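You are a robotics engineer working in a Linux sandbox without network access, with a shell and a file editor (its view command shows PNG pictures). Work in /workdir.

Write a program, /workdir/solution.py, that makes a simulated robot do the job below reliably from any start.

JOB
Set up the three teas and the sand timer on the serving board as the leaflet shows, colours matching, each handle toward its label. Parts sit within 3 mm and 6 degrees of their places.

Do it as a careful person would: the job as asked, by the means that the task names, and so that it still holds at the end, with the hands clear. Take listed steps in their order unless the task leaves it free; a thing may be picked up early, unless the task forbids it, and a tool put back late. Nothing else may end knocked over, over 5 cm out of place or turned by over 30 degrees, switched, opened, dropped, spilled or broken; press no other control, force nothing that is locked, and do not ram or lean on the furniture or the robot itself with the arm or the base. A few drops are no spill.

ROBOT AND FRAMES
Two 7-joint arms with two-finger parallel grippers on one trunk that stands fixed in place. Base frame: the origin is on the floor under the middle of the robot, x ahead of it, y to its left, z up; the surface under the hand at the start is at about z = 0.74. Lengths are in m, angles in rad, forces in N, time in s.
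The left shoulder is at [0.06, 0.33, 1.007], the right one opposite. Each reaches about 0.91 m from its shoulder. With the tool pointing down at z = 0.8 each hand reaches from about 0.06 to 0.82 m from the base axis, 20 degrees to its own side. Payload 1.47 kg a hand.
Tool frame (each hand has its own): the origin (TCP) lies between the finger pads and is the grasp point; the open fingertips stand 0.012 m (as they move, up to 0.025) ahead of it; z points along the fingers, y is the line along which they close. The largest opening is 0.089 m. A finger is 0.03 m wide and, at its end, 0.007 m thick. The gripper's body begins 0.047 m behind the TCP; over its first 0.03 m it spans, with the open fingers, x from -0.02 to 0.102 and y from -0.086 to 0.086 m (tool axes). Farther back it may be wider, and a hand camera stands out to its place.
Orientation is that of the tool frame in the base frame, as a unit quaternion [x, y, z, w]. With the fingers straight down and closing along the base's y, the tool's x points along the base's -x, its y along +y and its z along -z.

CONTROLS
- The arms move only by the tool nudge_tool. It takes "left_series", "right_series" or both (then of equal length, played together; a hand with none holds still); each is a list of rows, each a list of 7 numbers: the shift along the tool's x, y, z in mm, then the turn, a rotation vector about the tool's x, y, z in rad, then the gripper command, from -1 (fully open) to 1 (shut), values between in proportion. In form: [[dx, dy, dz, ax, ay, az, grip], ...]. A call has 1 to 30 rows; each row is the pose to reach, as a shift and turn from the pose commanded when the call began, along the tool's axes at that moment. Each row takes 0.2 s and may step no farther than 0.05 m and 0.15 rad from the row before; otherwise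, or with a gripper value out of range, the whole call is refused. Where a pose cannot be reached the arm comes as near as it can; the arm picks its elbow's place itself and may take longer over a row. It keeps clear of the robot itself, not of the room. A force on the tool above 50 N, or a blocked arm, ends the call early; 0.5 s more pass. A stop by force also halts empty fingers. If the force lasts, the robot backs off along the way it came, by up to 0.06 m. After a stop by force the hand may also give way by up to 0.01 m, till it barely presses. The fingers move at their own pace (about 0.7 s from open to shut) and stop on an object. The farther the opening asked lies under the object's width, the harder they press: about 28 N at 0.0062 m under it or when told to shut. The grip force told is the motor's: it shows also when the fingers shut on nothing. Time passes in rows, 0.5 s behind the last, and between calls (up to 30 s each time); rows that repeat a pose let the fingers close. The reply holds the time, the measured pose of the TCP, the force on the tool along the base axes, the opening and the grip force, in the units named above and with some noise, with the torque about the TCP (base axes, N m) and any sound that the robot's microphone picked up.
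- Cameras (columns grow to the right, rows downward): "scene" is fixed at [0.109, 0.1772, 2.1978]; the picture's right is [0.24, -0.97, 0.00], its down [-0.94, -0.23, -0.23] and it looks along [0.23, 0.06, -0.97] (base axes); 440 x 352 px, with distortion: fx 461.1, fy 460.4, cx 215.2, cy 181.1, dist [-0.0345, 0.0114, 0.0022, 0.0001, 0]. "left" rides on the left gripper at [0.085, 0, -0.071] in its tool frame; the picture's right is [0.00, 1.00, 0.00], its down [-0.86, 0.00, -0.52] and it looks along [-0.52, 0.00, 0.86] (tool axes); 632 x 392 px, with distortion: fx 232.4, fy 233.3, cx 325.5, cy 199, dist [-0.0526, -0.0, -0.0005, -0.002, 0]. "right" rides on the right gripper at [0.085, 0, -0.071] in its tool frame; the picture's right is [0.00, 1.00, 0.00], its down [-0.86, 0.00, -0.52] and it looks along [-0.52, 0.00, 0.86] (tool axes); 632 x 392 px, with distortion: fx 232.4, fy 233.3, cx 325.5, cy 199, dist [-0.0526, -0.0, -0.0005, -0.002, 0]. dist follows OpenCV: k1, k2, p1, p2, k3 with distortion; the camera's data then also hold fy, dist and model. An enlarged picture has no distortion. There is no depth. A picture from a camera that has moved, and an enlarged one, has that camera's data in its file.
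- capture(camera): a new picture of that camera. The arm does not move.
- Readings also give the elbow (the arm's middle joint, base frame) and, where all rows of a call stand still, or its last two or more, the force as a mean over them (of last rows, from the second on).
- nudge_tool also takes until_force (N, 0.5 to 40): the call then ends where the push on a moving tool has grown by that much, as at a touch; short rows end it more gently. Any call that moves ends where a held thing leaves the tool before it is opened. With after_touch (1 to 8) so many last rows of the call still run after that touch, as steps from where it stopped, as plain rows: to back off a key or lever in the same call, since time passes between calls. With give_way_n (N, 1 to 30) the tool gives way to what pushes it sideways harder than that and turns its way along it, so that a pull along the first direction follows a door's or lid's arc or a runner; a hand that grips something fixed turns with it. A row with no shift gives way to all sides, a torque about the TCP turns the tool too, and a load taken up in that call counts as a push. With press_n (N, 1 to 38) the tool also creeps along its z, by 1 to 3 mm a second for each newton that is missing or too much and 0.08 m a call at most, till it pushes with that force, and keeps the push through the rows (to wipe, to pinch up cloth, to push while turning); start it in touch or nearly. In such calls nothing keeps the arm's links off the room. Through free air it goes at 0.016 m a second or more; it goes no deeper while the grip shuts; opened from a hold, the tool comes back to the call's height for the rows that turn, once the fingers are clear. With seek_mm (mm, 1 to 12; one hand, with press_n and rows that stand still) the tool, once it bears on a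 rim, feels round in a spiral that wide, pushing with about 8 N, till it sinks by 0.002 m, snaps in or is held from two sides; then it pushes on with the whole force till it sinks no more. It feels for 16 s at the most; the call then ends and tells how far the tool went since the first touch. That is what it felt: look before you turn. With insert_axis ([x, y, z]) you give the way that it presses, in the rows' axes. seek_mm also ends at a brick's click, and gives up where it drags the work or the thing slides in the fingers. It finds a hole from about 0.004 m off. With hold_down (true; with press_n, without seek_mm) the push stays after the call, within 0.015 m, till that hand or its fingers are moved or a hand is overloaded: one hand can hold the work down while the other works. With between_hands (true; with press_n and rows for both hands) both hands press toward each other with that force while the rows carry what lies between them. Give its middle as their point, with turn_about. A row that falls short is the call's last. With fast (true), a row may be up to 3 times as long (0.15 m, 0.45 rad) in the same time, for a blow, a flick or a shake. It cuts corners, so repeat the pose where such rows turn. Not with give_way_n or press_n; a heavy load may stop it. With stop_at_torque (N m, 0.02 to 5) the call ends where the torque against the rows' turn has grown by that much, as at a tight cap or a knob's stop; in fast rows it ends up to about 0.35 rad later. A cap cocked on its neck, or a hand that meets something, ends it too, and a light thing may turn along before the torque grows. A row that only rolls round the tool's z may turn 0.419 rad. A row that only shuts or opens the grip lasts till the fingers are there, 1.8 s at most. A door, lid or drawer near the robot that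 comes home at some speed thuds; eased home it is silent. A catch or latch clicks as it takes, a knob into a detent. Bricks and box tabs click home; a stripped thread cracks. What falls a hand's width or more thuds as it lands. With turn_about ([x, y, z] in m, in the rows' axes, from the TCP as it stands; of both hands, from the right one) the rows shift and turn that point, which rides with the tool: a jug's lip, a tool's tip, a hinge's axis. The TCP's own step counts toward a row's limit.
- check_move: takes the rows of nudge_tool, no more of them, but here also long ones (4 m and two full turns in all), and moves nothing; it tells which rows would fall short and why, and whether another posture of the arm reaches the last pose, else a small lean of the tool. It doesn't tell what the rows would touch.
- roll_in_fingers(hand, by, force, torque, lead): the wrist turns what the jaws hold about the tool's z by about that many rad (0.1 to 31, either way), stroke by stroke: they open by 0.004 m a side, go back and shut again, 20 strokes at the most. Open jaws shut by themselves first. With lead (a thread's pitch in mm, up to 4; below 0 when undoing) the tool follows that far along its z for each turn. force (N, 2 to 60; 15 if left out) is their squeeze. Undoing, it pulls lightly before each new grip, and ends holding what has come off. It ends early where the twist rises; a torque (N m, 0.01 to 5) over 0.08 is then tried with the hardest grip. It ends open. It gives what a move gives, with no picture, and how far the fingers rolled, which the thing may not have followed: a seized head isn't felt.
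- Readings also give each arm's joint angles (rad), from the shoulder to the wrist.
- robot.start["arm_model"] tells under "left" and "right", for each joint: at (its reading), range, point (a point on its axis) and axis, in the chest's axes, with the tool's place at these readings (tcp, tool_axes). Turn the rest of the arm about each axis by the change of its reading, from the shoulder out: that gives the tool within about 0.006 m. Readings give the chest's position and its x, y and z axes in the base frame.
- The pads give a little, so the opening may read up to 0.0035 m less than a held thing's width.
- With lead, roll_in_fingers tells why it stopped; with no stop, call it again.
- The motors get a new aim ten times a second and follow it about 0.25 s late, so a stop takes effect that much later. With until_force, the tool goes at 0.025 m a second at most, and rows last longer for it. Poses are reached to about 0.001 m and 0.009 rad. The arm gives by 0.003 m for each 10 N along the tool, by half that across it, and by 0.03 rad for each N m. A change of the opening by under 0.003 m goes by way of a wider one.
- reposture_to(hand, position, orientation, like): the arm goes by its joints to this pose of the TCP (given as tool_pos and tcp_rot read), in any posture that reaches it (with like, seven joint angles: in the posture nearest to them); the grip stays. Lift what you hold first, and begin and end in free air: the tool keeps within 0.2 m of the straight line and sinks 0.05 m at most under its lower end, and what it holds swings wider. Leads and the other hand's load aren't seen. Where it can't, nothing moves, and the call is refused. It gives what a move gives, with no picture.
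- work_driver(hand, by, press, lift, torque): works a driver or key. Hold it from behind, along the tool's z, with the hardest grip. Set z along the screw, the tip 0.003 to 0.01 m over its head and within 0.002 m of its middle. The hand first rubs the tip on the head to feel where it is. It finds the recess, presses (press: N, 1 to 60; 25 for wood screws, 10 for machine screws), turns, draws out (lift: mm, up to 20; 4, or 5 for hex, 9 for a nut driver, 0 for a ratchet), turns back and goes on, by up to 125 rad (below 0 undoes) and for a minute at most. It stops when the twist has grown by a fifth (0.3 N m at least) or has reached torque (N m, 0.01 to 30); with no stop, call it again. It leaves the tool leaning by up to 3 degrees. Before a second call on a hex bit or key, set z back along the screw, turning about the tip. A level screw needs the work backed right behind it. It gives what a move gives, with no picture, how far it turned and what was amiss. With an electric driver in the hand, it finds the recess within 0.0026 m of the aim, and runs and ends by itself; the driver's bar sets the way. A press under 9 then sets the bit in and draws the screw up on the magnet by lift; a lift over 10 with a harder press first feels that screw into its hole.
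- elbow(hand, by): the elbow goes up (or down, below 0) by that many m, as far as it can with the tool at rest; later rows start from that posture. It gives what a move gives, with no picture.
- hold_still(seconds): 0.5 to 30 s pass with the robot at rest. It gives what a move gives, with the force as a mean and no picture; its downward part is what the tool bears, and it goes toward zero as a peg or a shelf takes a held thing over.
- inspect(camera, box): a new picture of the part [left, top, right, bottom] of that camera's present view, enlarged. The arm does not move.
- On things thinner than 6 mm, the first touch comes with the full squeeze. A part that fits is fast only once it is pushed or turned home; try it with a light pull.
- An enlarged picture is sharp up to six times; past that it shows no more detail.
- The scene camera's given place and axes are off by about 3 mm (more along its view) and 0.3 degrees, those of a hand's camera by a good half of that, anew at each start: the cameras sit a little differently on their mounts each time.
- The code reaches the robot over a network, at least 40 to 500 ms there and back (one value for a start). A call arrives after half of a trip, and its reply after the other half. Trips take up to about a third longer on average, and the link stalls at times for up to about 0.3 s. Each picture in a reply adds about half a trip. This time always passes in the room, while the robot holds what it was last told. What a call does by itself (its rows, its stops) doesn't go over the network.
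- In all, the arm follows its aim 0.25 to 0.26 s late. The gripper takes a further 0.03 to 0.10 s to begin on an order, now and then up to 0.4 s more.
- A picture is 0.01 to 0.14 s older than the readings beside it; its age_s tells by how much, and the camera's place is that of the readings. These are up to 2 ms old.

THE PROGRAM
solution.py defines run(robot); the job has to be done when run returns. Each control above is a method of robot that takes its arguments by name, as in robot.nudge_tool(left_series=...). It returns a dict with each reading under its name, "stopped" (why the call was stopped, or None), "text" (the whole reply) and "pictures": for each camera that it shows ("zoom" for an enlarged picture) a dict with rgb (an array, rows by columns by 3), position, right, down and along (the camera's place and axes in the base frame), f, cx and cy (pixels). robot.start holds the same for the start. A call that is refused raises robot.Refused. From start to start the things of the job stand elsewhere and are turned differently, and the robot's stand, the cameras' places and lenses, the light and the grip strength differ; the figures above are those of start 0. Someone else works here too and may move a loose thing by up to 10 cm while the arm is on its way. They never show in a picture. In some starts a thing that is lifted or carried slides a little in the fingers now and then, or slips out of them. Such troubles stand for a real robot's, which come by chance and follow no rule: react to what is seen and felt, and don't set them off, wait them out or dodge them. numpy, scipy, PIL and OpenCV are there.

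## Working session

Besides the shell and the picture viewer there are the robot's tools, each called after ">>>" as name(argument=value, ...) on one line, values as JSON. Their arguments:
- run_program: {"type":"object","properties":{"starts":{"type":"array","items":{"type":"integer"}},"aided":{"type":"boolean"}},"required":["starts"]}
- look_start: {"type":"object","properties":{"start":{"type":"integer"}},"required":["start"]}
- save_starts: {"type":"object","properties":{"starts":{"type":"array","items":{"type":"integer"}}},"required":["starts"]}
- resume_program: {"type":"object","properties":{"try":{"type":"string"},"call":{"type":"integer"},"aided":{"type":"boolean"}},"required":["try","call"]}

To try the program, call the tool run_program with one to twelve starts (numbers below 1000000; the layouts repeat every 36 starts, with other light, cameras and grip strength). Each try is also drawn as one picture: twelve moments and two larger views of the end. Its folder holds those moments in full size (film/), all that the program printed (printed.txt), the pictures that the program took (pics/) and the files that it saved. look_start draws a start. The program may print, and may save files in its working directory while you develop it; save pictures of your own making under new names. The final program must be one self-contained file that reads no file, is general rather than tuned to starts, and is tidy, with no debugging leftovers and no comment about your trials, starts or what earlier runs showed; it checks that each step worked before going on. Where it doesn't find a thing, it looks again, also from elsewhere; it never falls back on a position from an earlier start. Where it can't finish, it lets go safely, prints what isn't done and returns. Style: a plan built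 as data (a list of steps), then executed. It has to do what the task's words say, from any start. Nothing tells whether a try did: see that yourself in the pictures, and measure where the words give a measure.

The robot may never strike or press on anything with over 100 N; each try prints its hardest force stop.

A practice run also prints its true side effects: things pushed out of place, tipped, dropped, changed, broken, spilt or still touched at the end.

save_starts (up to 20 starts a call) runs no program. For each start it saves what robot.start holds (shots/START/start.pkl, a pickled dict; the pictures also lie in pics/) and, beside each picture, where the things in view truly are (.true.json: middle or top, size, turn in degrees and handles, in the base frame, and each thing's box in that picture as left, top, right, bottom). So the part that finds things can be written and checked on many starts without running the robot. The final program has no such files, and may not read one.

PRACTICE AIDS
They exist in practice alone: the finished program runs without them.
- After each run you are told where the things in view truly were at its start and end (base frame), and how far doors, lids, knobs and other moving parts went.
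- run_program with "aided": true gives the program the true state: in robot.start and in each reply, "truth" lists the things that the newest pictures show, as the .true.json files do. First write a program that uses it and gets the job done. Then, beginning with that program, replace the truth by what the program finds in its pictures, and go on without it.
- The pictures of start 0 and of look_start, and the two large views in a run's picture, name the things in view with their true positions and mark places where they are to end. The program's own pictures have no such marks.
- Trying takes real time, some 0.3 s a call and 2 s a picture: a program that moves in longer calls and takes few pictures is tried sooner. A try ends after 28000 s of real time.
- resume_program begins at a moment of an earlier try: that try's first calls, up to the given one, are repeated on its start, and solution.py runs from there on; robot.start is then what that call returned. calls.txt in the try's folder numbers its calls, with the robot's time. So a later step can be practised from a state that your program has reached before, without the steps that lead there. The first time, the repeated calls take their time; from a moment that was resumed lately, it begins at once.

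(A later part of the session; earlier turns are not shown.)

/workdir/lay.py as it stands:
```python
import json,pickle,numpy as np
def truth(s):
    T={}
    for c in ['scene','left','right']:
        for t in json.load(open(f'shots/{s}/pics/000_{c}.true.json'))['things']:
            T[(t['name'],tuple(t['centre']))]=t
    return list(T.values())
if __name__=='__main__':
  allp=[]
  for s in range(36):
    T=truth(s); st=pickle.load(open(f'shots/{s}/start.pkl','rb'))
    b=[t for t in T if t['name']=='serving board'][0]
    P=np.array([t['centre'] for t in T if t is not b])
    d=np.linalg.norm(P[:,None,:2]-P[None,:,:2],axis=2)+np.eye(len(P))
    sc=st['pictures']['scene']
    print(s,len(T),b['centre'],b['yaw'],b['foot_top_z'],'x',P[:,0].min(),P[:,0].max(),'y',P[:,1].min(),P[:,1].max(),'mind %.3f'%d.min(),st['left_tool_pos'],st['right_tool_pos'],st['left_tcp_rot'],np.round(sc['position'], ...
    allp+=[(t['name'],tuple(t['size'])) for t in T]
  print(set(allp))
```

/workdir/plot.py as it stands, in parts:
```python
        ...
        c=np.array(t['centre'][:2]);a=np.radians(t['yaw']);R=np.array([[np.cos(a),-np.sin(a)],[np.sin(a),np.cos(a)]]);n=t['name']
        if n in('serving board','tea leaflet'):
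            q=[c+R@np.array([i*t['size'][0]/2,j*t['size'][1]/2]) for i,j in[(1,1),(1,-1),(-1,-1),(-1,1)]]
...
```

View /workdir/v/lay.png

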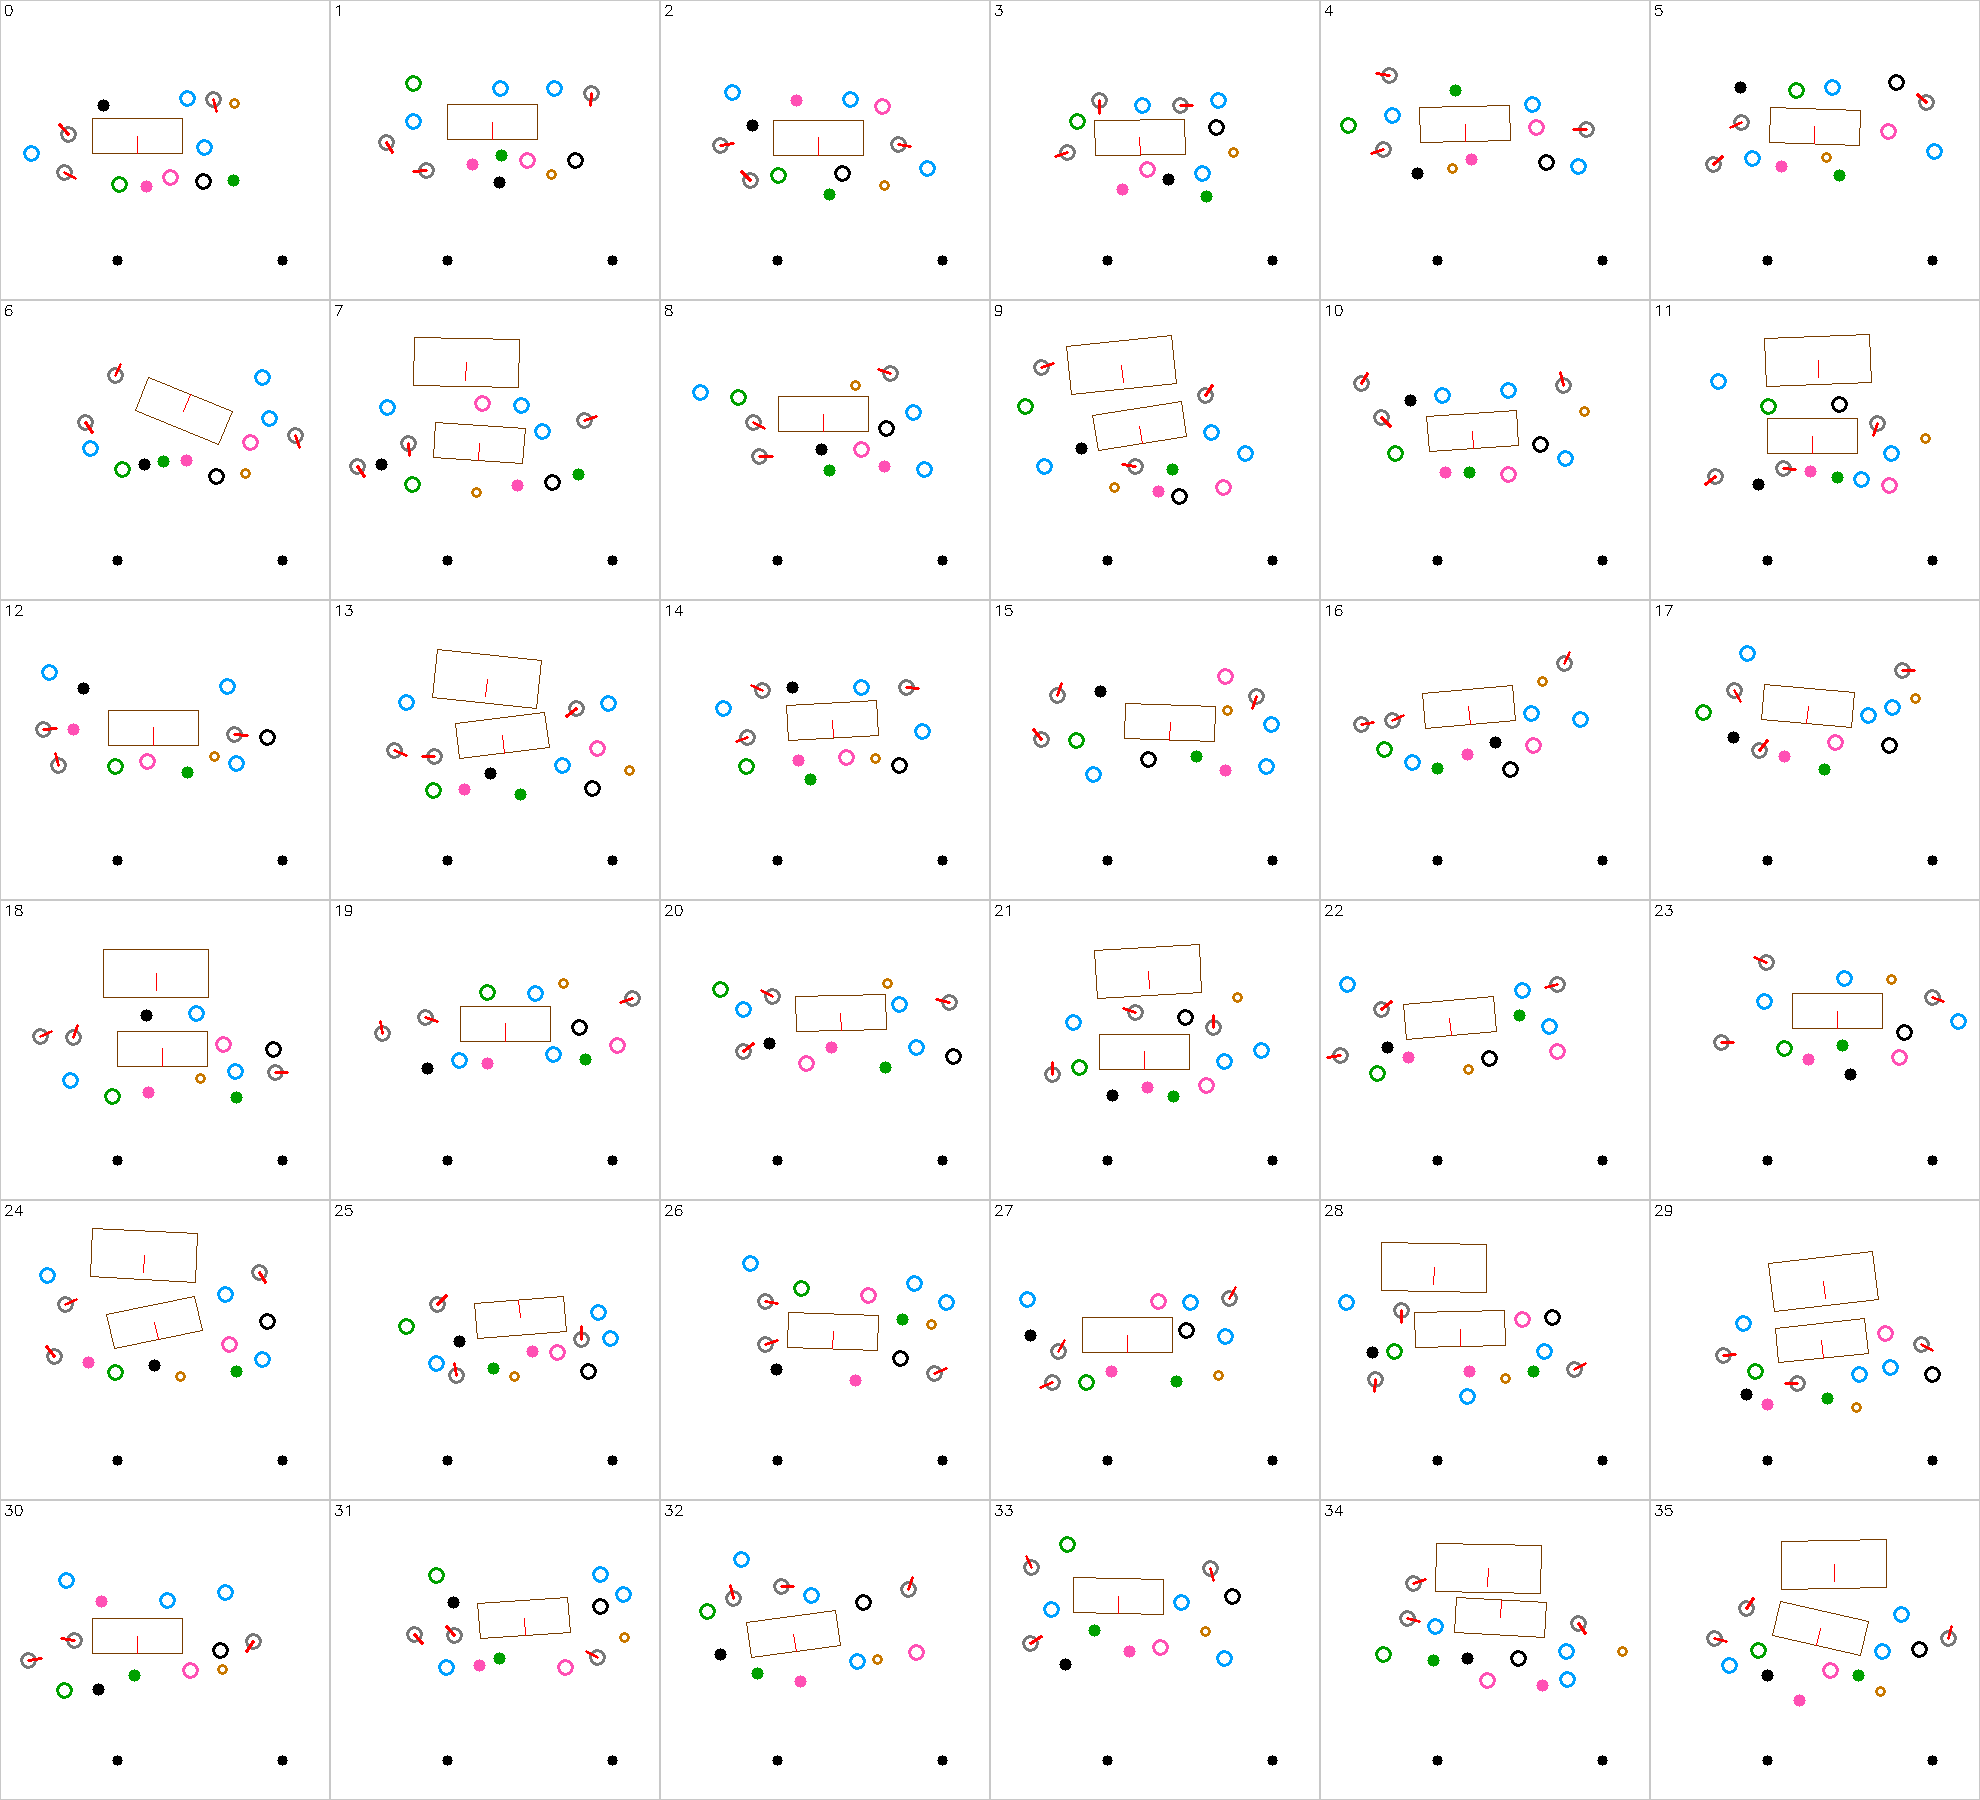

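```bash
cd /workdir; cat > reach.py <<'E'
from lay import *
for s in range(36):
    T=truth(s); st=pickle.load(open(f'shots/{s}/start.pkl','rb'))
    out=[]
    for t in T:
        c=np.array(t['centre'][:2]); dl=np.linalg.norm(c-[.06,.33]); dr=np.linalg.norm(c-[.06,-.33])
        if t['name']=='serving board':
            a=np.radians(t['yaw']);R=np.array([[np.cos(a),-np.sin(a)],[np.sin(a),np.cos(a)]])
            q=[c+R@[u,.022] for u in(-.125,-.035,.055,.135)]
            b='L '+' '.join('%.2f'%np.linalg.norm(p-[.06,.33]) for p in q)+' R '+' '.join('%.2f'%np.linalg.norm(p-[.06,-.33]) for p in q)
        elif t['name']!='tea leaflet' and min(dl,dr)>.72: out.append('%s %.2f'%(t['name'].replace('strainer','s'),min(dl,dr)))
    print(s,b,out, st['chest position'] if s<3 else '')
E
python3 reach.py
cat > solution.py <<'E'
import numpy as np, time
def run(robot):
    t=time.time()
    r=robot.nudge_tool(left_series=[[0,0,-20,0,0,0,-1],[0,0,-40,0,0,0,-1]])
    print(time.time()-t, r['text']); print(list(r), list(r['pictures'])); t=time.time()
    r=robot.check_move(left_series=[[-600,0,100,0,0,0,-1]])
    print(time.time()-t, r); t=time.time()
    r=robot.check_move(left_series=[[0,0,0,0,0,1.0,-1],[0,0,0,0,0,-1.0,-1],[0,0,0,0,0,-3.0,-1]])
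    print(time.time()-t, r); t=time.time()
    r=robot.hold_still(seconds=1)
    print(time.time()-t, r['text'],list(r['pictures'])); t=time.time()
    r=robot.capture(camera='left')
    print(time.time()-t, r['text'],list(r)); t=time.time()
    r=robot.reposture_to(hand='left',position=[0.45,0.33,1.05],orientation=[1,0,0,0])
    print(time.time()-t, r['text']); t=time.time()
    r=robot.nudge_tool(left_series=[[0,0,-2*i,0,0,0,1] for i in range(30)])
    print(time.time()-t, r['clock']); t=time.time()
    r=robot.nudge_tool(left_series=[[0,0,2*i,0,0,0,1] for i in range(30)],until_force=3)
    print(time.time()-t, r['text']); t=time.time()
E
```

```text
0 L 0.52 0.52 0.53 0.56 R 0.87 0.80 0.74 0.68 [] [0.0, -0.0001, 1.0069]
1 L 0.58 0.59 0.62 0.65 R 0.83 0.77 0.71 0.67 ['green s 0.72', 'tea glass 0.73'] [-0.0, 0.0002, 1.007]
2 L 0.51 0.53 0.56 0.59 R 0.81 0.74 0.68 0.63 [] [0.0001, -0.0001, 1.0072]
3 L 0.51 0.52 0.54 0.58 R 0.83 0.76 0.70 0.65 [] 
4 L 0.56 0.57 0.59 0.62 R 0.88 0.81 0.75 0.70 ['glass holder 0.76'] 
5 L 0.57 0.58 0.61 0.64 R 0.82 0.75 0.69 0.65 ['black s 0.73', 'tea glass 0.74'] 
6 L 0.65 0.63 0.63 0.64 R 0.60 0.67 0.75 0.82 ['glass holder 0.74', 'tea glass 0.74'] 
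7 L 0.50 0.50 0.52 0.55 R 0.82 0.75 0.68 0.62 [] 
8 L 0.61 0.62 0.65 0.68 R 0.85 0.79 0.74 0.69 ['tea glass 0.74', 'glass holder 0.77', 'sand timer 0.77'] 
9 L 0.54 0.56 0.59 0.63 R 0.85 0.79 0.74 0.70 ['glass holder 0.81'] 
10 L 0.53 0.54 0.57 0.61 R 0.83 0.77 0.71 0.67 ['glass holder 0.77', 'tea glass 0.74'] 
11 L 0.52 0.54 0.57 0.61 R 0.80 0.73 0.67 0.62 ['tea glass 0.74'] 
12 L 0.55 0.56 0.59 0.62 R 0.85 0.78 0.72 0.67 ['tea glass 0.80', 'tea glass 0.73'] 
13 L 0.51 0.55 0.59 0.64 R 0.76 0.70 0.65 0.62 [] 
14 L 0.58 0.61 0.64 0.68 R 0.81 0.75 0.70 0.66 ['tea glass 0.76'] 
15 L 0.59 0.61 0.65 0.69 R 0.78 0.72 0.67 0.63 ['pink s 0.76'] 
16 L 0.62 0.64 0.66 0.70 R 0.91 0.85 0.80 0.76 ['glass holder 0.80', 'sand timer 0.75'] 
17 L 0.65 0.65 0.67 0.69 R 0.90 0.83 0.77 0.72 ['tea glass 0.83', 'glass holder 0.77'] 
18 L 0.47 0.49 0.52 0.56 R 0.76 0.70 0.63 0.58 [] 
19 L 0.58 0.60 0.63 0.67 R 0.79 0.73 0.68 0.64 ['tea glass 0.73', 'sand timer 0.73'] 
20 L 0.62 0.65 0.68 0.72 R 0.81 0.75 0.71 0.67 ['sand timer 0.74'] 
21 L 0.46 0.47 0.50 0.54 R 0.78 0.71 0.65 0.59 [] 
22 L 0.58 0.59 0.60 0.63 R 0.94 0.87 0.81 0.77 ['tea glass 0.79', 'tea glass 0.75', 'glass holder 0.73'] 
23 L 0.64 0.66 0.70 0.74 R 0.80 0.74 0.70 0.66 ['glass holder 0.79', 'tea glass 0.79', 'sand timer 0.74'] 
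24 L 0.55 0.57 0.62 0.66 R 0.84 0.79 0.74 0.71 ['tea glass 0.79', 'glass holder 0.76'] 
25 L 0.70 0.64 0.59 0.56 R 0.61 0.64 0.69 0.73 [] 
26 L 0.55 0.57 0.60 0.64 R 0.78 0.72 0.66 0.61 ['tea glass 0.79', 'pink s 0.72'] 
27 L 0.52 0.52 0.54 0.56 R 0.88 0.81 0.74 0.69 [] 
28 L 0.54 0.55 0.57 0.59 R 0.88 0.81 0.75 0.70 ['tea glass 0.73'] 
29 L 0.49 0.53 0.57 0.62 R 0.75 0.69 0.64 0.60 [] 
30 L 0.52 0.52 0.53 0.56 R 0.87 0.80 0.74 0.68 ['tea glass 0.75'] 
31 L 0.61 0.65 0.69 0.74 R 0.75 0.71 0.67 0.64 ['green s 0.74', 'tea glass 0.74'] 
32 L 0.51 0.52 0.55 0.58 R 0.88 0.82 0.76 0.72 ['tea glass 0.82'] 
33 L 0.68 0.68 0.68 0.70 R 1.01 0.94 0.88 0.83 ['glass holder 0.83', 'green s 0.88', 'glass holder 0.80'] 
34 L 0.66 0.62 0.58 0.57 R 0.61 0.66 0.72 0.78 [] 
35 L 0.58 0.59 0.60 0.62 R 0.81 0.73 0.66 0.60 [] 
```

>>> run_program(starts=[0])

```text
start 0: the program ran to its end; ended at 21 s after 8 calls; force stops 0; side effects: none; picture: runs/004_start0/film.png
truly, at the start (base frame, m): serving board middle [0.555, 0.25, 0.75], turned -90.0 degrees; glass holder middle [0.564, 0.528, 0.772], turned 132.0 degrees; tea glass middle [0.487, 0.676, 0.789], turned 70.0 degrees; black strainer middle [0.374, -0.014, 0.769], turned 4.0 degrees; black strainer lid middle [0.678, 0.388, 0.753], turned -36.0 degrees; glass holder middle [0.412, 0.541, 0.772], turned -34.0 degrees; tea glass middle [0.705, 0.051, 0.789], turned -65.0 degrees; green strainer middle [0.361, 0.323, 0.769], turned -125.0 degrees; green strainer lid middle [0.377, -0.134, 0.753], turned -49.0 degrees; glass holder middle [0.704, -0.055, 0.772], turned -77.0 degrees; tea glass middle [0.509, -0.019, 0.789], turned -29.0 degrees; pink strainer middle [0.389, 0.12, 0.769], turned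 -165.0 degrees; pink strainer lid middle [0.353, 0.214, 0.753], turned 76.0 degrees; sand timer middle [0.685, -0.138, 0.778], turned 55.0 degrees
truly, at the end (base frame, m): serving board middle [0.555, 0.25, 0.75], turned -90.0 degrees; glass holder middle [0.564, 0.528, 0.772], turned 132.0 degrees; tea glass middle [0.487, 0.676, 0.789], turned 70.0 degrees; black strainer middle [0.374, -0.014, 0.769], turned 4.0 degrees; black strainer lid middle [0.678, 0.388, 0.753], turned -36.0 degrees; glass holder middle [0.412, 0.541, 0.772], turned -34.0 degrees; tea glass middle [0.705, 0.051, 0.789], turned -65.0 degrees; green strainer middle [0.361, 0.323, 0.769], turned -125.0 degrees; green strainer lid middle [0.377, -0.134, 0.753], turned -49.0 degrees; glass holder middle [0.704, -0.055, 0.772], turned -77.0 degrees; tea glass middle [0.509, -0.019, 0.789], turned -29.0 degrees; pink strainer middle [0.389, 0.12, 0.769], turned -165.0 degrees; pink strainer lid middle [0.353, 0.214, 0.753], turned 76.0 degrees; sand timer middle [0.685, -0.138, 0.778], turned 55.0 degrees; tea leaflet middle [0.833, 0.328, 0.873], turned -89.0 degrees
rm reaches the last pose)", 'pictures': {}}
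1.3145763874053955 clock: 3.0
left_tool_pos: [0.4138, 0.3354, 1.0582]
left_tcp_rot: [0.0, 1.0, 0.0, 0.0]
left_contact_force: [-0.3, -0.4, 0.4]
left_mean force: [-0.11, -0.02, -0.1]
left_ft_torque: [0.0, 0.0, 0.0]
left_width: 0.0889
left_finger_force: 0.0
left_joint angles: [-0.937, -0.597, 0.693, 2.175, 0.37, 1.457, 2.761]
left_elbow: [0.0116, 0.2058, 1.2704]
right_tool_pos: [0.519, -0.097, 1.0111]
right_tcp_rot: [0.0, 1.0, 0.0, 0.0]
right_contact_force: [-0.2, 1.4, -0.3]
right_mean force: [-0.02, 0.19, 0.1]
right_ft_torque: [0.03, 0.01, 0.01]
right_width: 0.0888
right_finger_force: 0.0
right_joint angles: [0.103, 0.136, 0.393, 1.759, -0.056, 1.255, -2.632]
right_elbow: [0.1422, -0.3049, 1.2888]
chest position: [0.0, -0.0001, 1.0069]
chest axes: [[1.0, 0.0, 0.0], [0.0, 1.0, 0.0], [0.0, 0.0, 1.0]] []
1.1963417530059814 taken ['stopped', 'text', 'taken', 'pictures']
2.6460909843444824 clock: 6.8
left_tool_pos: [0.4502, 0.3295, 1.0499]
left_tcp_rot: [1.0, -0.002, -0.001, -0.001]
left_contact_force: [-0.3, 0.4, 0.5]
left_ft_torque: [0.0, -0.03, 0.0]
left_width: 0.0889
left_finger_force: 0.0
left_joint angles: [1.087, -0.517, -0.862, 2.091, -0.391, 1.419, 0.354]
left_elbow: [0.0463, 0.4493, 1.278]
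right_tool_pos: [0.519, -0.097, 1.0112]
right_tcp_rot: [0.0, 1.0, 0.0, 0.0]
right_contact_force: [-0.1, -0.7, -0.3]
right_ft_torque: [0.02, 0.04, 0.01]
right_width: 0.0888
right_finger_force: 0.1
right_joint angles: [0.103, 0.136, 0.393, 1.759, -0.056, 1.255, -2.632]
right_elbow: [0.1422, -0.3049, 1.2888]
chest position: [0.0, -0.0001, 1.0069]
chest axes: [[1.0, -0.0001, 0.0], [0.0001, 1.0, 0.0], [0.0, 0.0, 1.0]]
3.693748950958252 14.2
3.268298387527466 clock: 20.9
left_tool_pos: [0.4492, 0.3299, 1.0496]
left_tcp_rot: [1.0, -0.001, 0.0, -0.001]
left_contact_force: [-0.4, 1.1, 0.3]
left_ft_torque: [-0.01, 0.01, -0.05]
left_width: 0.0
left_finger_force: 22.4
left_joint angles: [1.068, -0.513, -0.85, 2.096, -0.384, 1.414, 0.349]
left_elbow: [0.0393, 0.4497, 1.2782]
right_tool_pos: [0.519, -0.097, 1.0111]
right_tcp_rot: [0.0, 1.0, 0.0, 0.0]
right_contact_force: [0.0, 0.6, 0.5]
right_ft_torque: [0.0, -0.02, 0.02]
right_width: 0.0888
right_finger_force: 0.0
right_joint angles: [0.103, 0.136, 0.393, 1.759, -0.056, 1.255, -2.632]
right_elbow: [0.1422, -0.3049, 1.2888]
left joints allow a turn about the tool's z of: [4.189, -2.967]
chest position: [0.0, -0.0001, 1.0069]
chest axes: [[1.0, 0.0, 0.0], [0.0, 1.0, 0.0], [0.0, 0.0, 1.0]]
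```

```bash
cd /workdir; head -c 3500 runs/004_start0/printed.txt; ls runs/004_start0/pics; cat runs/004_start0/calls.txt
```

```text
0.784233570098877 clock: 1.0
left_tool_pos: [0.4137, 0.3356, 1.0583]
left_tcp_rot: [0.0, 1.0, 0.0, 0.001]
left_contact_force: [-0.3, 0.2, 0.0]
left_ft_torque: [0.04, -0.01, -0.02]
left_width: 0.0889
left_finger_force: 0.0
left_joint angles: [-0.937, -0.599, 0.693, 2.175, 0.37, 1.457, 2.761]
left_elbow: [0.0116, 0.2058, 1.2704]
right_tool_pos: [0.519, -0.0969, 1.0111]
right_tcp_rot: [0.0, 1.0, 0.0, 0.0]
right_contact_force: [-0.2, 0.2, -0.1]
right_ft_torque: [0.0, 0.03, -0.03]
right_width: 0.0888
right_finger_force: 0.1
right_joint angles: [0.103, 0.136, 0.393, 1.759, -0.056, 1.255, -2.632]
right_elbow: [0.1447, -0.301, 1.2916]
left joints allow a turn about the tool's z of: [6.283, -1.222]
chest position: [0.0, -0.0, 1.0069]
chest axes: [[1.0, 0.0, 0.0], [0.0, 1.0, -0.0001], [0.0, 0.0001, 1.0]]
['stopped', 'text', 'clock', 'left_tool_pos', 'left_tcp_rot', 'left_contact_force', 'left_ft_torque', 'left_width', 'left_finger_force', 'left_joint angles', 'left_elbow', 'right_tool_pos', 'right_tcp_rot', 'right_contact_force', 'right_ft_torque', 'right_width', 'right_finger_force', 'right_joint angles', 'right_elbow', "left joints allow a turn about the tool's z of", 'chest position', 'chest axes', 'pictures'] []
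0.7212467193603516 {'stopped': None, 'text': 'left hand would fall short: row 1 (row 1: the arm is stretched; short by 0.282 m and 0.0 rad; no clear posture reaches the last pose from here)', 'left hand would fall short': 'row 1 (row 1: the arm is stretched; short by 0.282 m and 0.0 rad; no clear posture reaches the last pose from here)', 'pictures': {}}
1.175069808959961 {'stopped': None, 'text': "left hand would fall short: row 3 (row 3: the arm would meet the robot's body; short by 0.0 m and 1.728 rad; another posture of the arm reaches the last pose)", 'left hand would fall short': "row 3 (row 3: the arm would meet the robot's body; short by 0.0 m and 1.728 rad; another posture of the arm reaches the last pose)", 'pictures': {}}
1.3145763874053955 clock: 3.0
left_tool_pos: [0.4138, 0.3354, 1.0582]
left_tcp_rot: [0.0, 1.0, 0.0, 0.0]
left_contact_force: [-0.3, -0.4, 0.4]
left_mean force: [-0.11, -0.02, -0.1]
left_ft_torque: [0.0, 0.0, 0.0]
left_width: 0.0889
left_finger_force: 0.0
left_joint angles: [-0.937, -0.597, 0.693, 2.175, 0.37, 1.457, 2.761]
left_elbow: [0.0116, 0.2058, 1.2704]
right_tool_pos: [0.519, -0.097, 1.0111]
right_tcp_rot: [0.0, 1.0, 0.0, 0.0]
right_contact_force: [-0.2, 1.4, -0.3]
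right_mean force: [-0.02, 0.19, 0.1]
right_ft_torque: [0.03, 0.01, 0.01]
right_width: 0.0888
right_finger_force: 0.0
right_joint angles: [0.103, 0.136, 0.393, 1.759, -0.056, 1.255, -2.632]
right_elbow: [0.1422, -0.3049, 1.2888]
chest position: [0.0, -0.0001, 1.0069]
chest axes: [[1.0, 0.0, 0.0], [0.0, 1.0, 0.0], [0.0, 0.0, 1.0]] []
1.1963417530059814 taken ['stopped', 'text', 'taken', 'pictures']
2.6460909843444824 clock: 6.8
left_tool_pos: [0.4502, 0.3295, 1.0499]
left_tcp_rot: [1.0, -0.002, -0.001, -0.001]
left_contact_force: [-0.3, 0.4, 0.5]
left_ft_torque: [0.0, -0.03, 0.0]
left_width: 0.0889
left_finger_force: 0.0
left_joint angles: [1.087, -0.517, -0.862, 2.091, -0.391, 1.419, 0.354]
left_elbow: [0.0463, 0.4493, 1.278]
right_tool_pos: [0.519, -0.097, 1.0112]
right_tcp_rot: [0.0, 1.0, 0.0, 0.0]
right_contact_force: [-0.1, -0.7, -0.3]
right_ft_torque: [0.02, 0.04, 0.01]
right_width: 0.0888
right_finger_force: 0.1
right_joint angles: [0.103, 0.136, 0.393, 1.759, -0.056, 1.255, -2.632]
right_elbow: [0.1422, -0.3049, 1.2888]
chest positi000_left.json
000_left.png
000_right.json
000_right.png
000_scene.json
000_scene.png
005_left.json
005_left.png
1 1.0 s nudge_tool
2 1.2 s check_move
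3 1.3 s check_move
4 3.0 s hold_still
5 3.1 s capture
6 6.8 s reposture_to
7 14.2 s nudge_tool
8 20.9 s nudge_tool
```

```bash
cd /workdir; mkdir -p dev; cat > dev/base.py <<'E'
import numpy as np, pickle, time
from scipy.spatial.transform import Rotation as Rot
def down(az, tilt=0.0):
    """Tool pointing down with its x (camera side) at azimuth az; tilt leans the fingers toward +x."""
    c,s=np.cos(az),np.sin(az)
    return np.array([[c,s,0],[s,-c,0],[0,0,-1.]])@Rot.from_rotvec([0,tilt,0]).as_matrix()
class H:
    def __init__(s,robot):
        s.robot=robot; s.r=robot.start; s.grip={'left':-1,'right':-1}; s.log=[]
    def pose(s,h): return np.array(s.r[h+'_tool_pos']),Rot.from_quat(s.r[h+'_tcp_rot']).as_matrix()
    def go(s,h,p,R=None,step=0.03,**kw):
        p0,R0=s.pose(h); R=R0 if R is None else R
        d=R0.T@(np.array(p)-p0); w=Rot.from_matrix(R0.T@R).as_rotvec()
        n=int(max(1,np.ceil(np.linalg.norm(d)/step),np.ceil(np.linalg.norm(w)/0.14)))
        rows=[[*(d*1000*k/n),*(w*k/n),s.grip[h]] for k in range(1,n+1)]
        s.r=s.robot.nudge_tool(**{h+'_series':[[float(v) for v in r] for r in rows[:30]]},**kw)
        p1,R1=s.pose(h)
        print('go',h,np.round(p,4),'err mm',np.round((p1-p)*1000,1),'rot',np.round(Rot.from_matrix(R.T@R1).as_rotvec(),4),s.r['stopped'],s.r[h+'_contact_force'],s.r[h+'_width'],s.r[h+'_finger_force'])
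        if n>30: s.go(h,p,R,step,**kw)
    def rep(s,h,p,R,like=None):
        kw={} if like is None else dict(like=like)
        s.r=s.robot.reposture_to(hand=h,position=[float(v) for v in p],orientation=[float(v) for v in Rot.from_matrix(R).as_quat()],**kw)
        print('rep',h,s.r[h+'_tool_pos'],s.r[h+'_joint angles'])
    def jaw(s,h,w):
        s.grip[h]=float(np.clip(1-2*w/0.089,-1,1))
        s.r=s.robot.nudge_tool(**{h+'_series':[[0,0,0,0,0,0,s.grip[h]]]*3})
        print('jaw',h,w,s.r[h+'_width'],s.r[h+'_finger_force'],s.r[h+'_contact_force'],s.r[h+'_tool_pos'])
    def shot(s,cam,box=None,tag=''):
        r=s.robot.capture(camera=cam) if box is None else s.robot.inspect(camera=cam,box=[int(b) for b in box])
        pic=list(r['pictures'].values())[0]
        s.log.append(dict(tag=tag,cam=cam,pic=pic,r={k:v for k,v in s.r.items() if k not in('pictures','text')},truth=r.get('truth')))
        return pic
    def zoom_at(s,cam,P,half,tag=''):
        p,R=s.pose(cam); c=p+R@[0.085,0,-0.071]; v=R.T@(np.array(P)-c)
        x,y,z=v[1],-.855*v[0]-.518*v[2],-.518*v[0]+.855*v[2]
        u,w=325.5+232.4*x/z,199+233.3*y/z; hh=half*232/z
        return s.shot(cam,[max(0,u-1.61*hh),max(0,w-hh),min(632,u+1.61*hh),min(392,w+hh)],tag)
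    def save(s): pickle.dump(s.log,open('log.pkl','wb'))
E
cat dev/base.py > solution.py; cat >> solution.py <<'E'
def run(robot):
    h=H(robot); T=robot.start['truth']
    get=lambda n,i=0:[t for t in T if t['name']==n][i]
    # right camera looks along +y
    z=np.array([0,.855,-.518]);x=np.array([0,-.518,-.855]);Rr=np.c_[x,np.cross(z,x),z]
    cam=np.array([0.42,-0.08,1.0])
    h.go('right',[0.45,-0.2,1.1])
    h.rep('right',cam-Rr@[0.085,0,-0.071],Rr)
    h.rep('left',[0.42,0.33,1.05],down(0),like=[0,-.5,0,2,0,1.4,0])
    show=np.array([0.42,0.2,1.0])
    h.go('left',show,down(np.pi/2))
    for w in(0.089,0.06,0.012):
        h.jaw('left',w); h.zoom_at('right',show+[0,0,.04],0.1,'fing%g'%w)
    h.go('left',show,down(0)); h.zoom_at('right',show+[0,0,.07],0.14,'side')
    h.jaw('left',0.06); h.zoom_at('right',show+[0,0,.04],0.1,'side')
    for n,i,zg,az in[('glass holder',1,0.064-0.0,np.radians(-34+90)),('tea glass',0,0.098,np.pi/2),('green strainer',0,0.059+0.002,0),('pink strainer lid',0,0.027+0.012,0)]:
        t=get(n,i); c=np.array(t['centre']); c[2]=0.74+zg
        h.jaw('left',0.085 if 'lid' not in n else 0.035)
        h.go('left',[c[0],c[1],0.95],down(az)); h.go('left',c+[0,0,0.05],down(az)); h.zoom_at('left',t['centre'],0.055,n+' above')
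        h.go('left',c,down(az)); h.go('left',c,down(az))
        h.shot('left',tag=n+' pre')
        h.jaw('left',0)
        h.go('left',c+[0,0,0.15]); s=show+[0,0,zg/2]; h.go('left',s,down(np.pi/2)); h.go('left',s,down(np.pi/2))
        print(robot.hold_still(seconds=2)['left_mean force'])
        h.zoom_at('right',show,0.055,n); h.shot('left',tag=n+' held')
        h.go('left',s,down(0)); h.zoom_at('right',show,0.055,n+' b')
        h.go('left',[c[0],c[1],0.98],down(az)); h.go('left',c+[0,0,.01],down(az)); h.go('left',c-[0,0,.005],down(az),until_force=3)
        h.jaw('left',0.085 if 'lid' not in n else 0.035); h.go('left',[c[0],c[1],0.98])
    h.save()
E
```

```text
(no output)
```

>>> run_program(starts=[0], aided=true)

```text
start 0: the program ran to its end; ended at 152 s after 98 calls; force stops 0; side effects: none; picture: runs/005_start0/film.png
truly, at the start (base frame, m): serving board middle [0.555, 0.25, 0.75], turned -90.0 degrees; glass holder middle [0.564, 0.528, 0.772], turned 132.0 degrees; tea glass middle [0.487, 0.676, 0.789], turned 70.0 degrees; black strainer middle [0.374, -0.014, 0.769], turned 4.0 degrees; black strainer lid middle [0.678, 0.388, 0.753], turned -36.0 degrees; glass holder middle [0.412, 0.541, 0.772], turned -34.0 degrees; tea glass middle [0.705, 0.051, 0.789], turned -65.0 degrees; green strainer middle [0.361, 0.323, 0.769], turned -125.0 degrees; green strainer lid middle [0.377, -0.134, 0.753], turned -49.0 degrees; glass holder middle [0.704, -0.055, 0.772], turned -77.0 degrees; tea glass middle [0.509, -0.019, 0.789], turned -29.0 degrees; pink strainer middle [0.389, 0.12, 0.769], turned -165.0 degrees; pink strainer lid middle [0.353, 0.214, 0.753], turned 76.0 degrees; sand timer middle [0.685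, -0.138, 0.778], turned 55.0 degrees
truly, at the end (base frame, m): serving board middle [0.555, 0.25, 0.75], turned -90.0 degrees; glass holder middle [0.564, 0.528, 0.772], turned 132.0 degrees; tea glass middle [0.486, 0.676, 0.789], turned 70.0 degrees; black strainer middle [0.374, -0.014, 0.769], turned 4.0 degrees; black strainer lid middle [0.678, 0.388, 0.753], turned -36.0 degrees; glass holder middle [0.412, 0.541, 0.772], turned -34.0 degrees; tea glass middle [0.705, 0.051, 0.789], turned -65.0 degrees; green strainer middle [0.36, 0.323, 0.769], turned -126.0 degrees; green strainer lid middle [0.377, -0.134, 0.753], turned -49.0 degrees; glass holder middle [0.704, -0.055, 0.772], turned -77.0 degrees; tea glass middle [0.509, -0.019, 0.789], turned -29.0 degrees; pink strainer middle [0.389, 0.12, 0.769], turned -165.0 degrees; pink strainer lid middle [0.354, 0.214, 0.753], turned 76.0 degrees; sand timer middle [0.685, -0.138, 0.778], turned 55.0 degrees
   0.2    1.0305] err mm [-0.8  1.8  1.4] rot [0.004 0.002 0.   ] None [-0.4, -0.1, -0.4] 0.0591 28.1
go left [0.361 0.323 0.98 ] err mm [ 0.4 -0.7  1.6] rot [ 0.004  0.004 -0.002] None [0.2, -0.5, -0.9] 0.0591 28.2
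go left [0.361 0.323 0.811] err mm [-1.8  0.  -0.5] rot [-0.004 -0.002 -0.004] None [-0.3, -0.1, -0.1] 0.0591 27.9
go left [0.361 0.323 0.796] err mm [ 0.  -0.2  4.5] rot [-0.004 -0.002 -0.004] stopped in row 1 (left hand): the force on the tool changed by as much as was asked; the commanded pose now lies on the row's line, as far along as the tool got [-0.4, -0.6, 1.7] 0.0591 27.7
jaw left 0.085 0.0847 0.1 [0.5, -0.1, -1.0] [0.3609, 0.3228, 0.8005]
go left [0.361 0.323 0.98 ] err mm [-1.6 -1.6 -0.9] rot [0.    0.002 0.   ] None [-0.1, 0.3, -0.6] 0.0847 0.0
jaw left 0.035 0.0348 0.1 [0.1, -0.5, 1.0] [0.3606, 0.3214, 0.9789]
go left [0.353 0.214 0.95 ] err mm [-0.3  2.   0.8] rot [ 0.004 -0.004 -0.004] None [1.0, 0.7, -0.6] 0.0348 0.0
go left [0.353 0.214 0.829] err mm [ 0.2 -0.1 -0.7] rot [-0.004  0.    -0.004] None [-0.1, 0.0, 0.6] 0.0348 0.0
go left [0.353 0.214 0.779] err mm [ 1.9 -0.9 -1.6] rot [ 0.006 -0.002  0.006] None [0.5, -0.2, 0.3] 0.0348 0.1
go left [0.353 0.214 0.779] err mm [0.5 0.1 0.3] rot [-0.004  0.002 -0.004] None [-0.6, -0.3, -0.6] 0.0348 0.0
jaw left 0 0.0149 27.4 [0.8, 0.1, -0.2] [0.353, 0.2141, 0.779]
go left [0.353 0.214 0.929] err mm [ 1.2 -0.7  0. ] rot [0. 0. 0.] None [0.8, 0.3, -0.3] 0.0149 28.2
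go left [0.42   0.2    1.0195] err mm [-1.3 -0.4  0.9] rot [-0.0014  0.0014  0.0028] None [0.1, -0.4, -0.8] 0.0149 27.8
go left [0.42   0.2    1.0195] err mm [-0.3  0.1 -0.3] rot [-0.0014  0.0014  0.0014] None [-0.8, -0.2, -1.0] 0.0149 28.1
[-0.15, -0.07, -0.44]
go left [0.42   0.2    1.0195] err mm [-0.5  1.   0.3] rot [ 0.     0.    -0.006] None [-0.3, -0.4, -0.3] 0.0149 27.9
go left [0.353 0.214 0.98 ] err mm [-0.8  0.5 -1.7] rot [ 0.    -0.002  0.004] None [-0.7, 1.1, -1.1] 0.0149 28.3
go left [0.353 0.214 0.789] err mm [ 0.4 -1.1  1. ] rot [0.    0.    0.004] None [-0.1, 0.0, 0.3] 0.0149 27.7
go left [0.353 0.214 0.774] err mm [0.3 0.1 5. ] rot [ 0.     0.    -0.006] stopped in row 1 (left hand): the force on the tool changed by as much as was asked; the commanded pose now lies on the row's line, as far along as the tool got [-0.5, 0.7, 1.6] 0.0149 27.6
jaw left 0.035 0.0347 0.0 [-0.8, -1.0, -1.4] [0.3534, 0.2141, 0.779]
go left [0.353 0.214 0.98 ] err mm [-1.6 -0.3 -0.5] rot [0. 0. 0.] None [-0.1, 0.0, -0.5] 0.0347 0.1
```

```bash
cd /workdir; ls runs/005_start0; grep -E "jaw|^\[|rep|stopped" runs/005_start0/printed.txt | cut -c1-150; python3 -c "
import pickle
from PIL import Image
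L=pickle.load(open('runs/005_start0/log.pkl','rb'))
print([l['tag'] for l in L])
def sheet(ix,name):
    W=Image.new('RGB',(632*3,392*((len(ix)+2)//3)))
    for i,k in enumerate(ix): W.paste(Image.fromarray(L[k]['pic']['rgb']).rotate(180),(632*(i%3),392*(i//3)))
    W.save(name)
sheet([0,1,2,3,4,7,9,12,17,22,19,24],'v/a.png')
sheet([5,6,8,10,11,13,15,16,18,20,21,23],'v/b.png')
"
```

```text
calls.txt
film
film.png
log.pkl
pics
printed.txt
solution.py
rep right [0.4204, 0.0245, 1.0354] [0.426, -0.183, 0.066, 2.325, 1.299, 0.909, 1.237]
rep left [0.4199, 0.3299, 1.0504] [-0.017, -0.403, 0.016, 2.196, 0.005, 1.351, -0.003]
jaw left 0.089 0.0889 0.2 [-0.7, -0.5, -0.4] [0.4206, 0.1994, 0.9999]
jaw left 0.06 0.0598 0.0 [0.0, -0.5, 0.1] [0.4206, 0.1994, 0.9999]
jaw left 0.012 0.0117 0.1 [-0.6, 0.2, 0.5] [0.4206, 0.1994, 0.9999]
jaw left 0.06 0.0604 0.1 [-0.6, 0.1, -0.2] [0.4199, 0.2004, 1.0004]
jaw left 0.085 0.0851 0.1 [0.8, 0.0, 0.0] [0.4198, 0.2004, 1.0004]
jaw left 0 0.0593 27.5 [-0.1, -0.7, 0.1] [0.4121, 0.541, 0.8034]
[0.09, 0.07, -1.23]
go left [0.412 0.541 0.799] err mm [0.5 0.  4.4] rot [-0.0019  0.0035  0.0009] stopped in row 1 (left hand): the force on the tool changed by as much 
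jaw left 0.085 0.0853 0.1 [0.8, -0.8, 0.7] [0.4123, 0.5409, 0.8032]
jaw left 0.085 0.0853 0.0 [-0.3, -0.1, -0.2] [0.4128, 0.541, 0.9785]
jaw left 0 0.0572 27.4 [-0.3, 0.4, -1.4] [0.4875, 0.6754, 0.8382]
[-0.02, -0.14, -1.13]
go left [0.487 0.676 0.833] err mm [-0.4 -0.7  5.8] rot [ 0.0014 -0.0014  0.0028] stopped in row 1 (left hand): the force on the tool changed by as mu
jaw left 0.085 0.0849 0.0 [-0.1, 0.1, -0.2] [0.4866, 0.6755, 0.8389]
jaw left 0.085 0.0845 0.1 [-0.7, 0.3, -1.0] [0.4842, 0.6755, 0.979]
jaw left 0 0.0591 28.2 [0.5, -0.2, 0.7] [0.361, 0.3234, 0.801]
[0.05, -0.05, -0.31]
go left [0.361 0.323 0.796] err mm [ 0.  -0.2  4.5] rot [-0.004 -0.002 -0.004] stopped in row 1 (left hand): the force on the tool changed by as much 
jaw left 0.085 0.0847 0.1 [0.5, -0.1, -1.0] [0.3609, 0.3228, 0.8005]
jaw left 0.035 0.0348 0.1 [0.1, -0.5, 1.0] [0.3606, 0.3214, 0.9789]
jaw left 0 0.0149 27.4 [0.8, 0.1, -0.2] [0.353, 0.2141, 0.779]
[-0.15, -0.07, -0.44]
go left [0.353 0.214 0.774] err mm [0.3 0.1 5. ] rot [ 0.     0.    -0.006] stopped in row 1 (left hand): the force on the tool changed by as much as 
jaw left 0.035 0.0347 0.0 [-0.8, -1.0, -1.4] [0.3534, 0.2141, 0.779]
['fing0.089', 'fing0.06', 'fing0.012', 'side', 'side', 'glass holder above', 'glass holder pre', 'glass holder', 'glass holder held', 'glass holder b', 'tea glass above', 'tea glass pre', 'tea glass', 'tea glass held', 'tea glass b', 'green strainer above', 'green strainer pre', 'green strainer', 'green strainer held', 'green strainer b', 'pink strainer lid above', 'pink strainer lid pre', 'pink strainer lid', 'pink strainer lid held', 'pink strainer lid b']
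```

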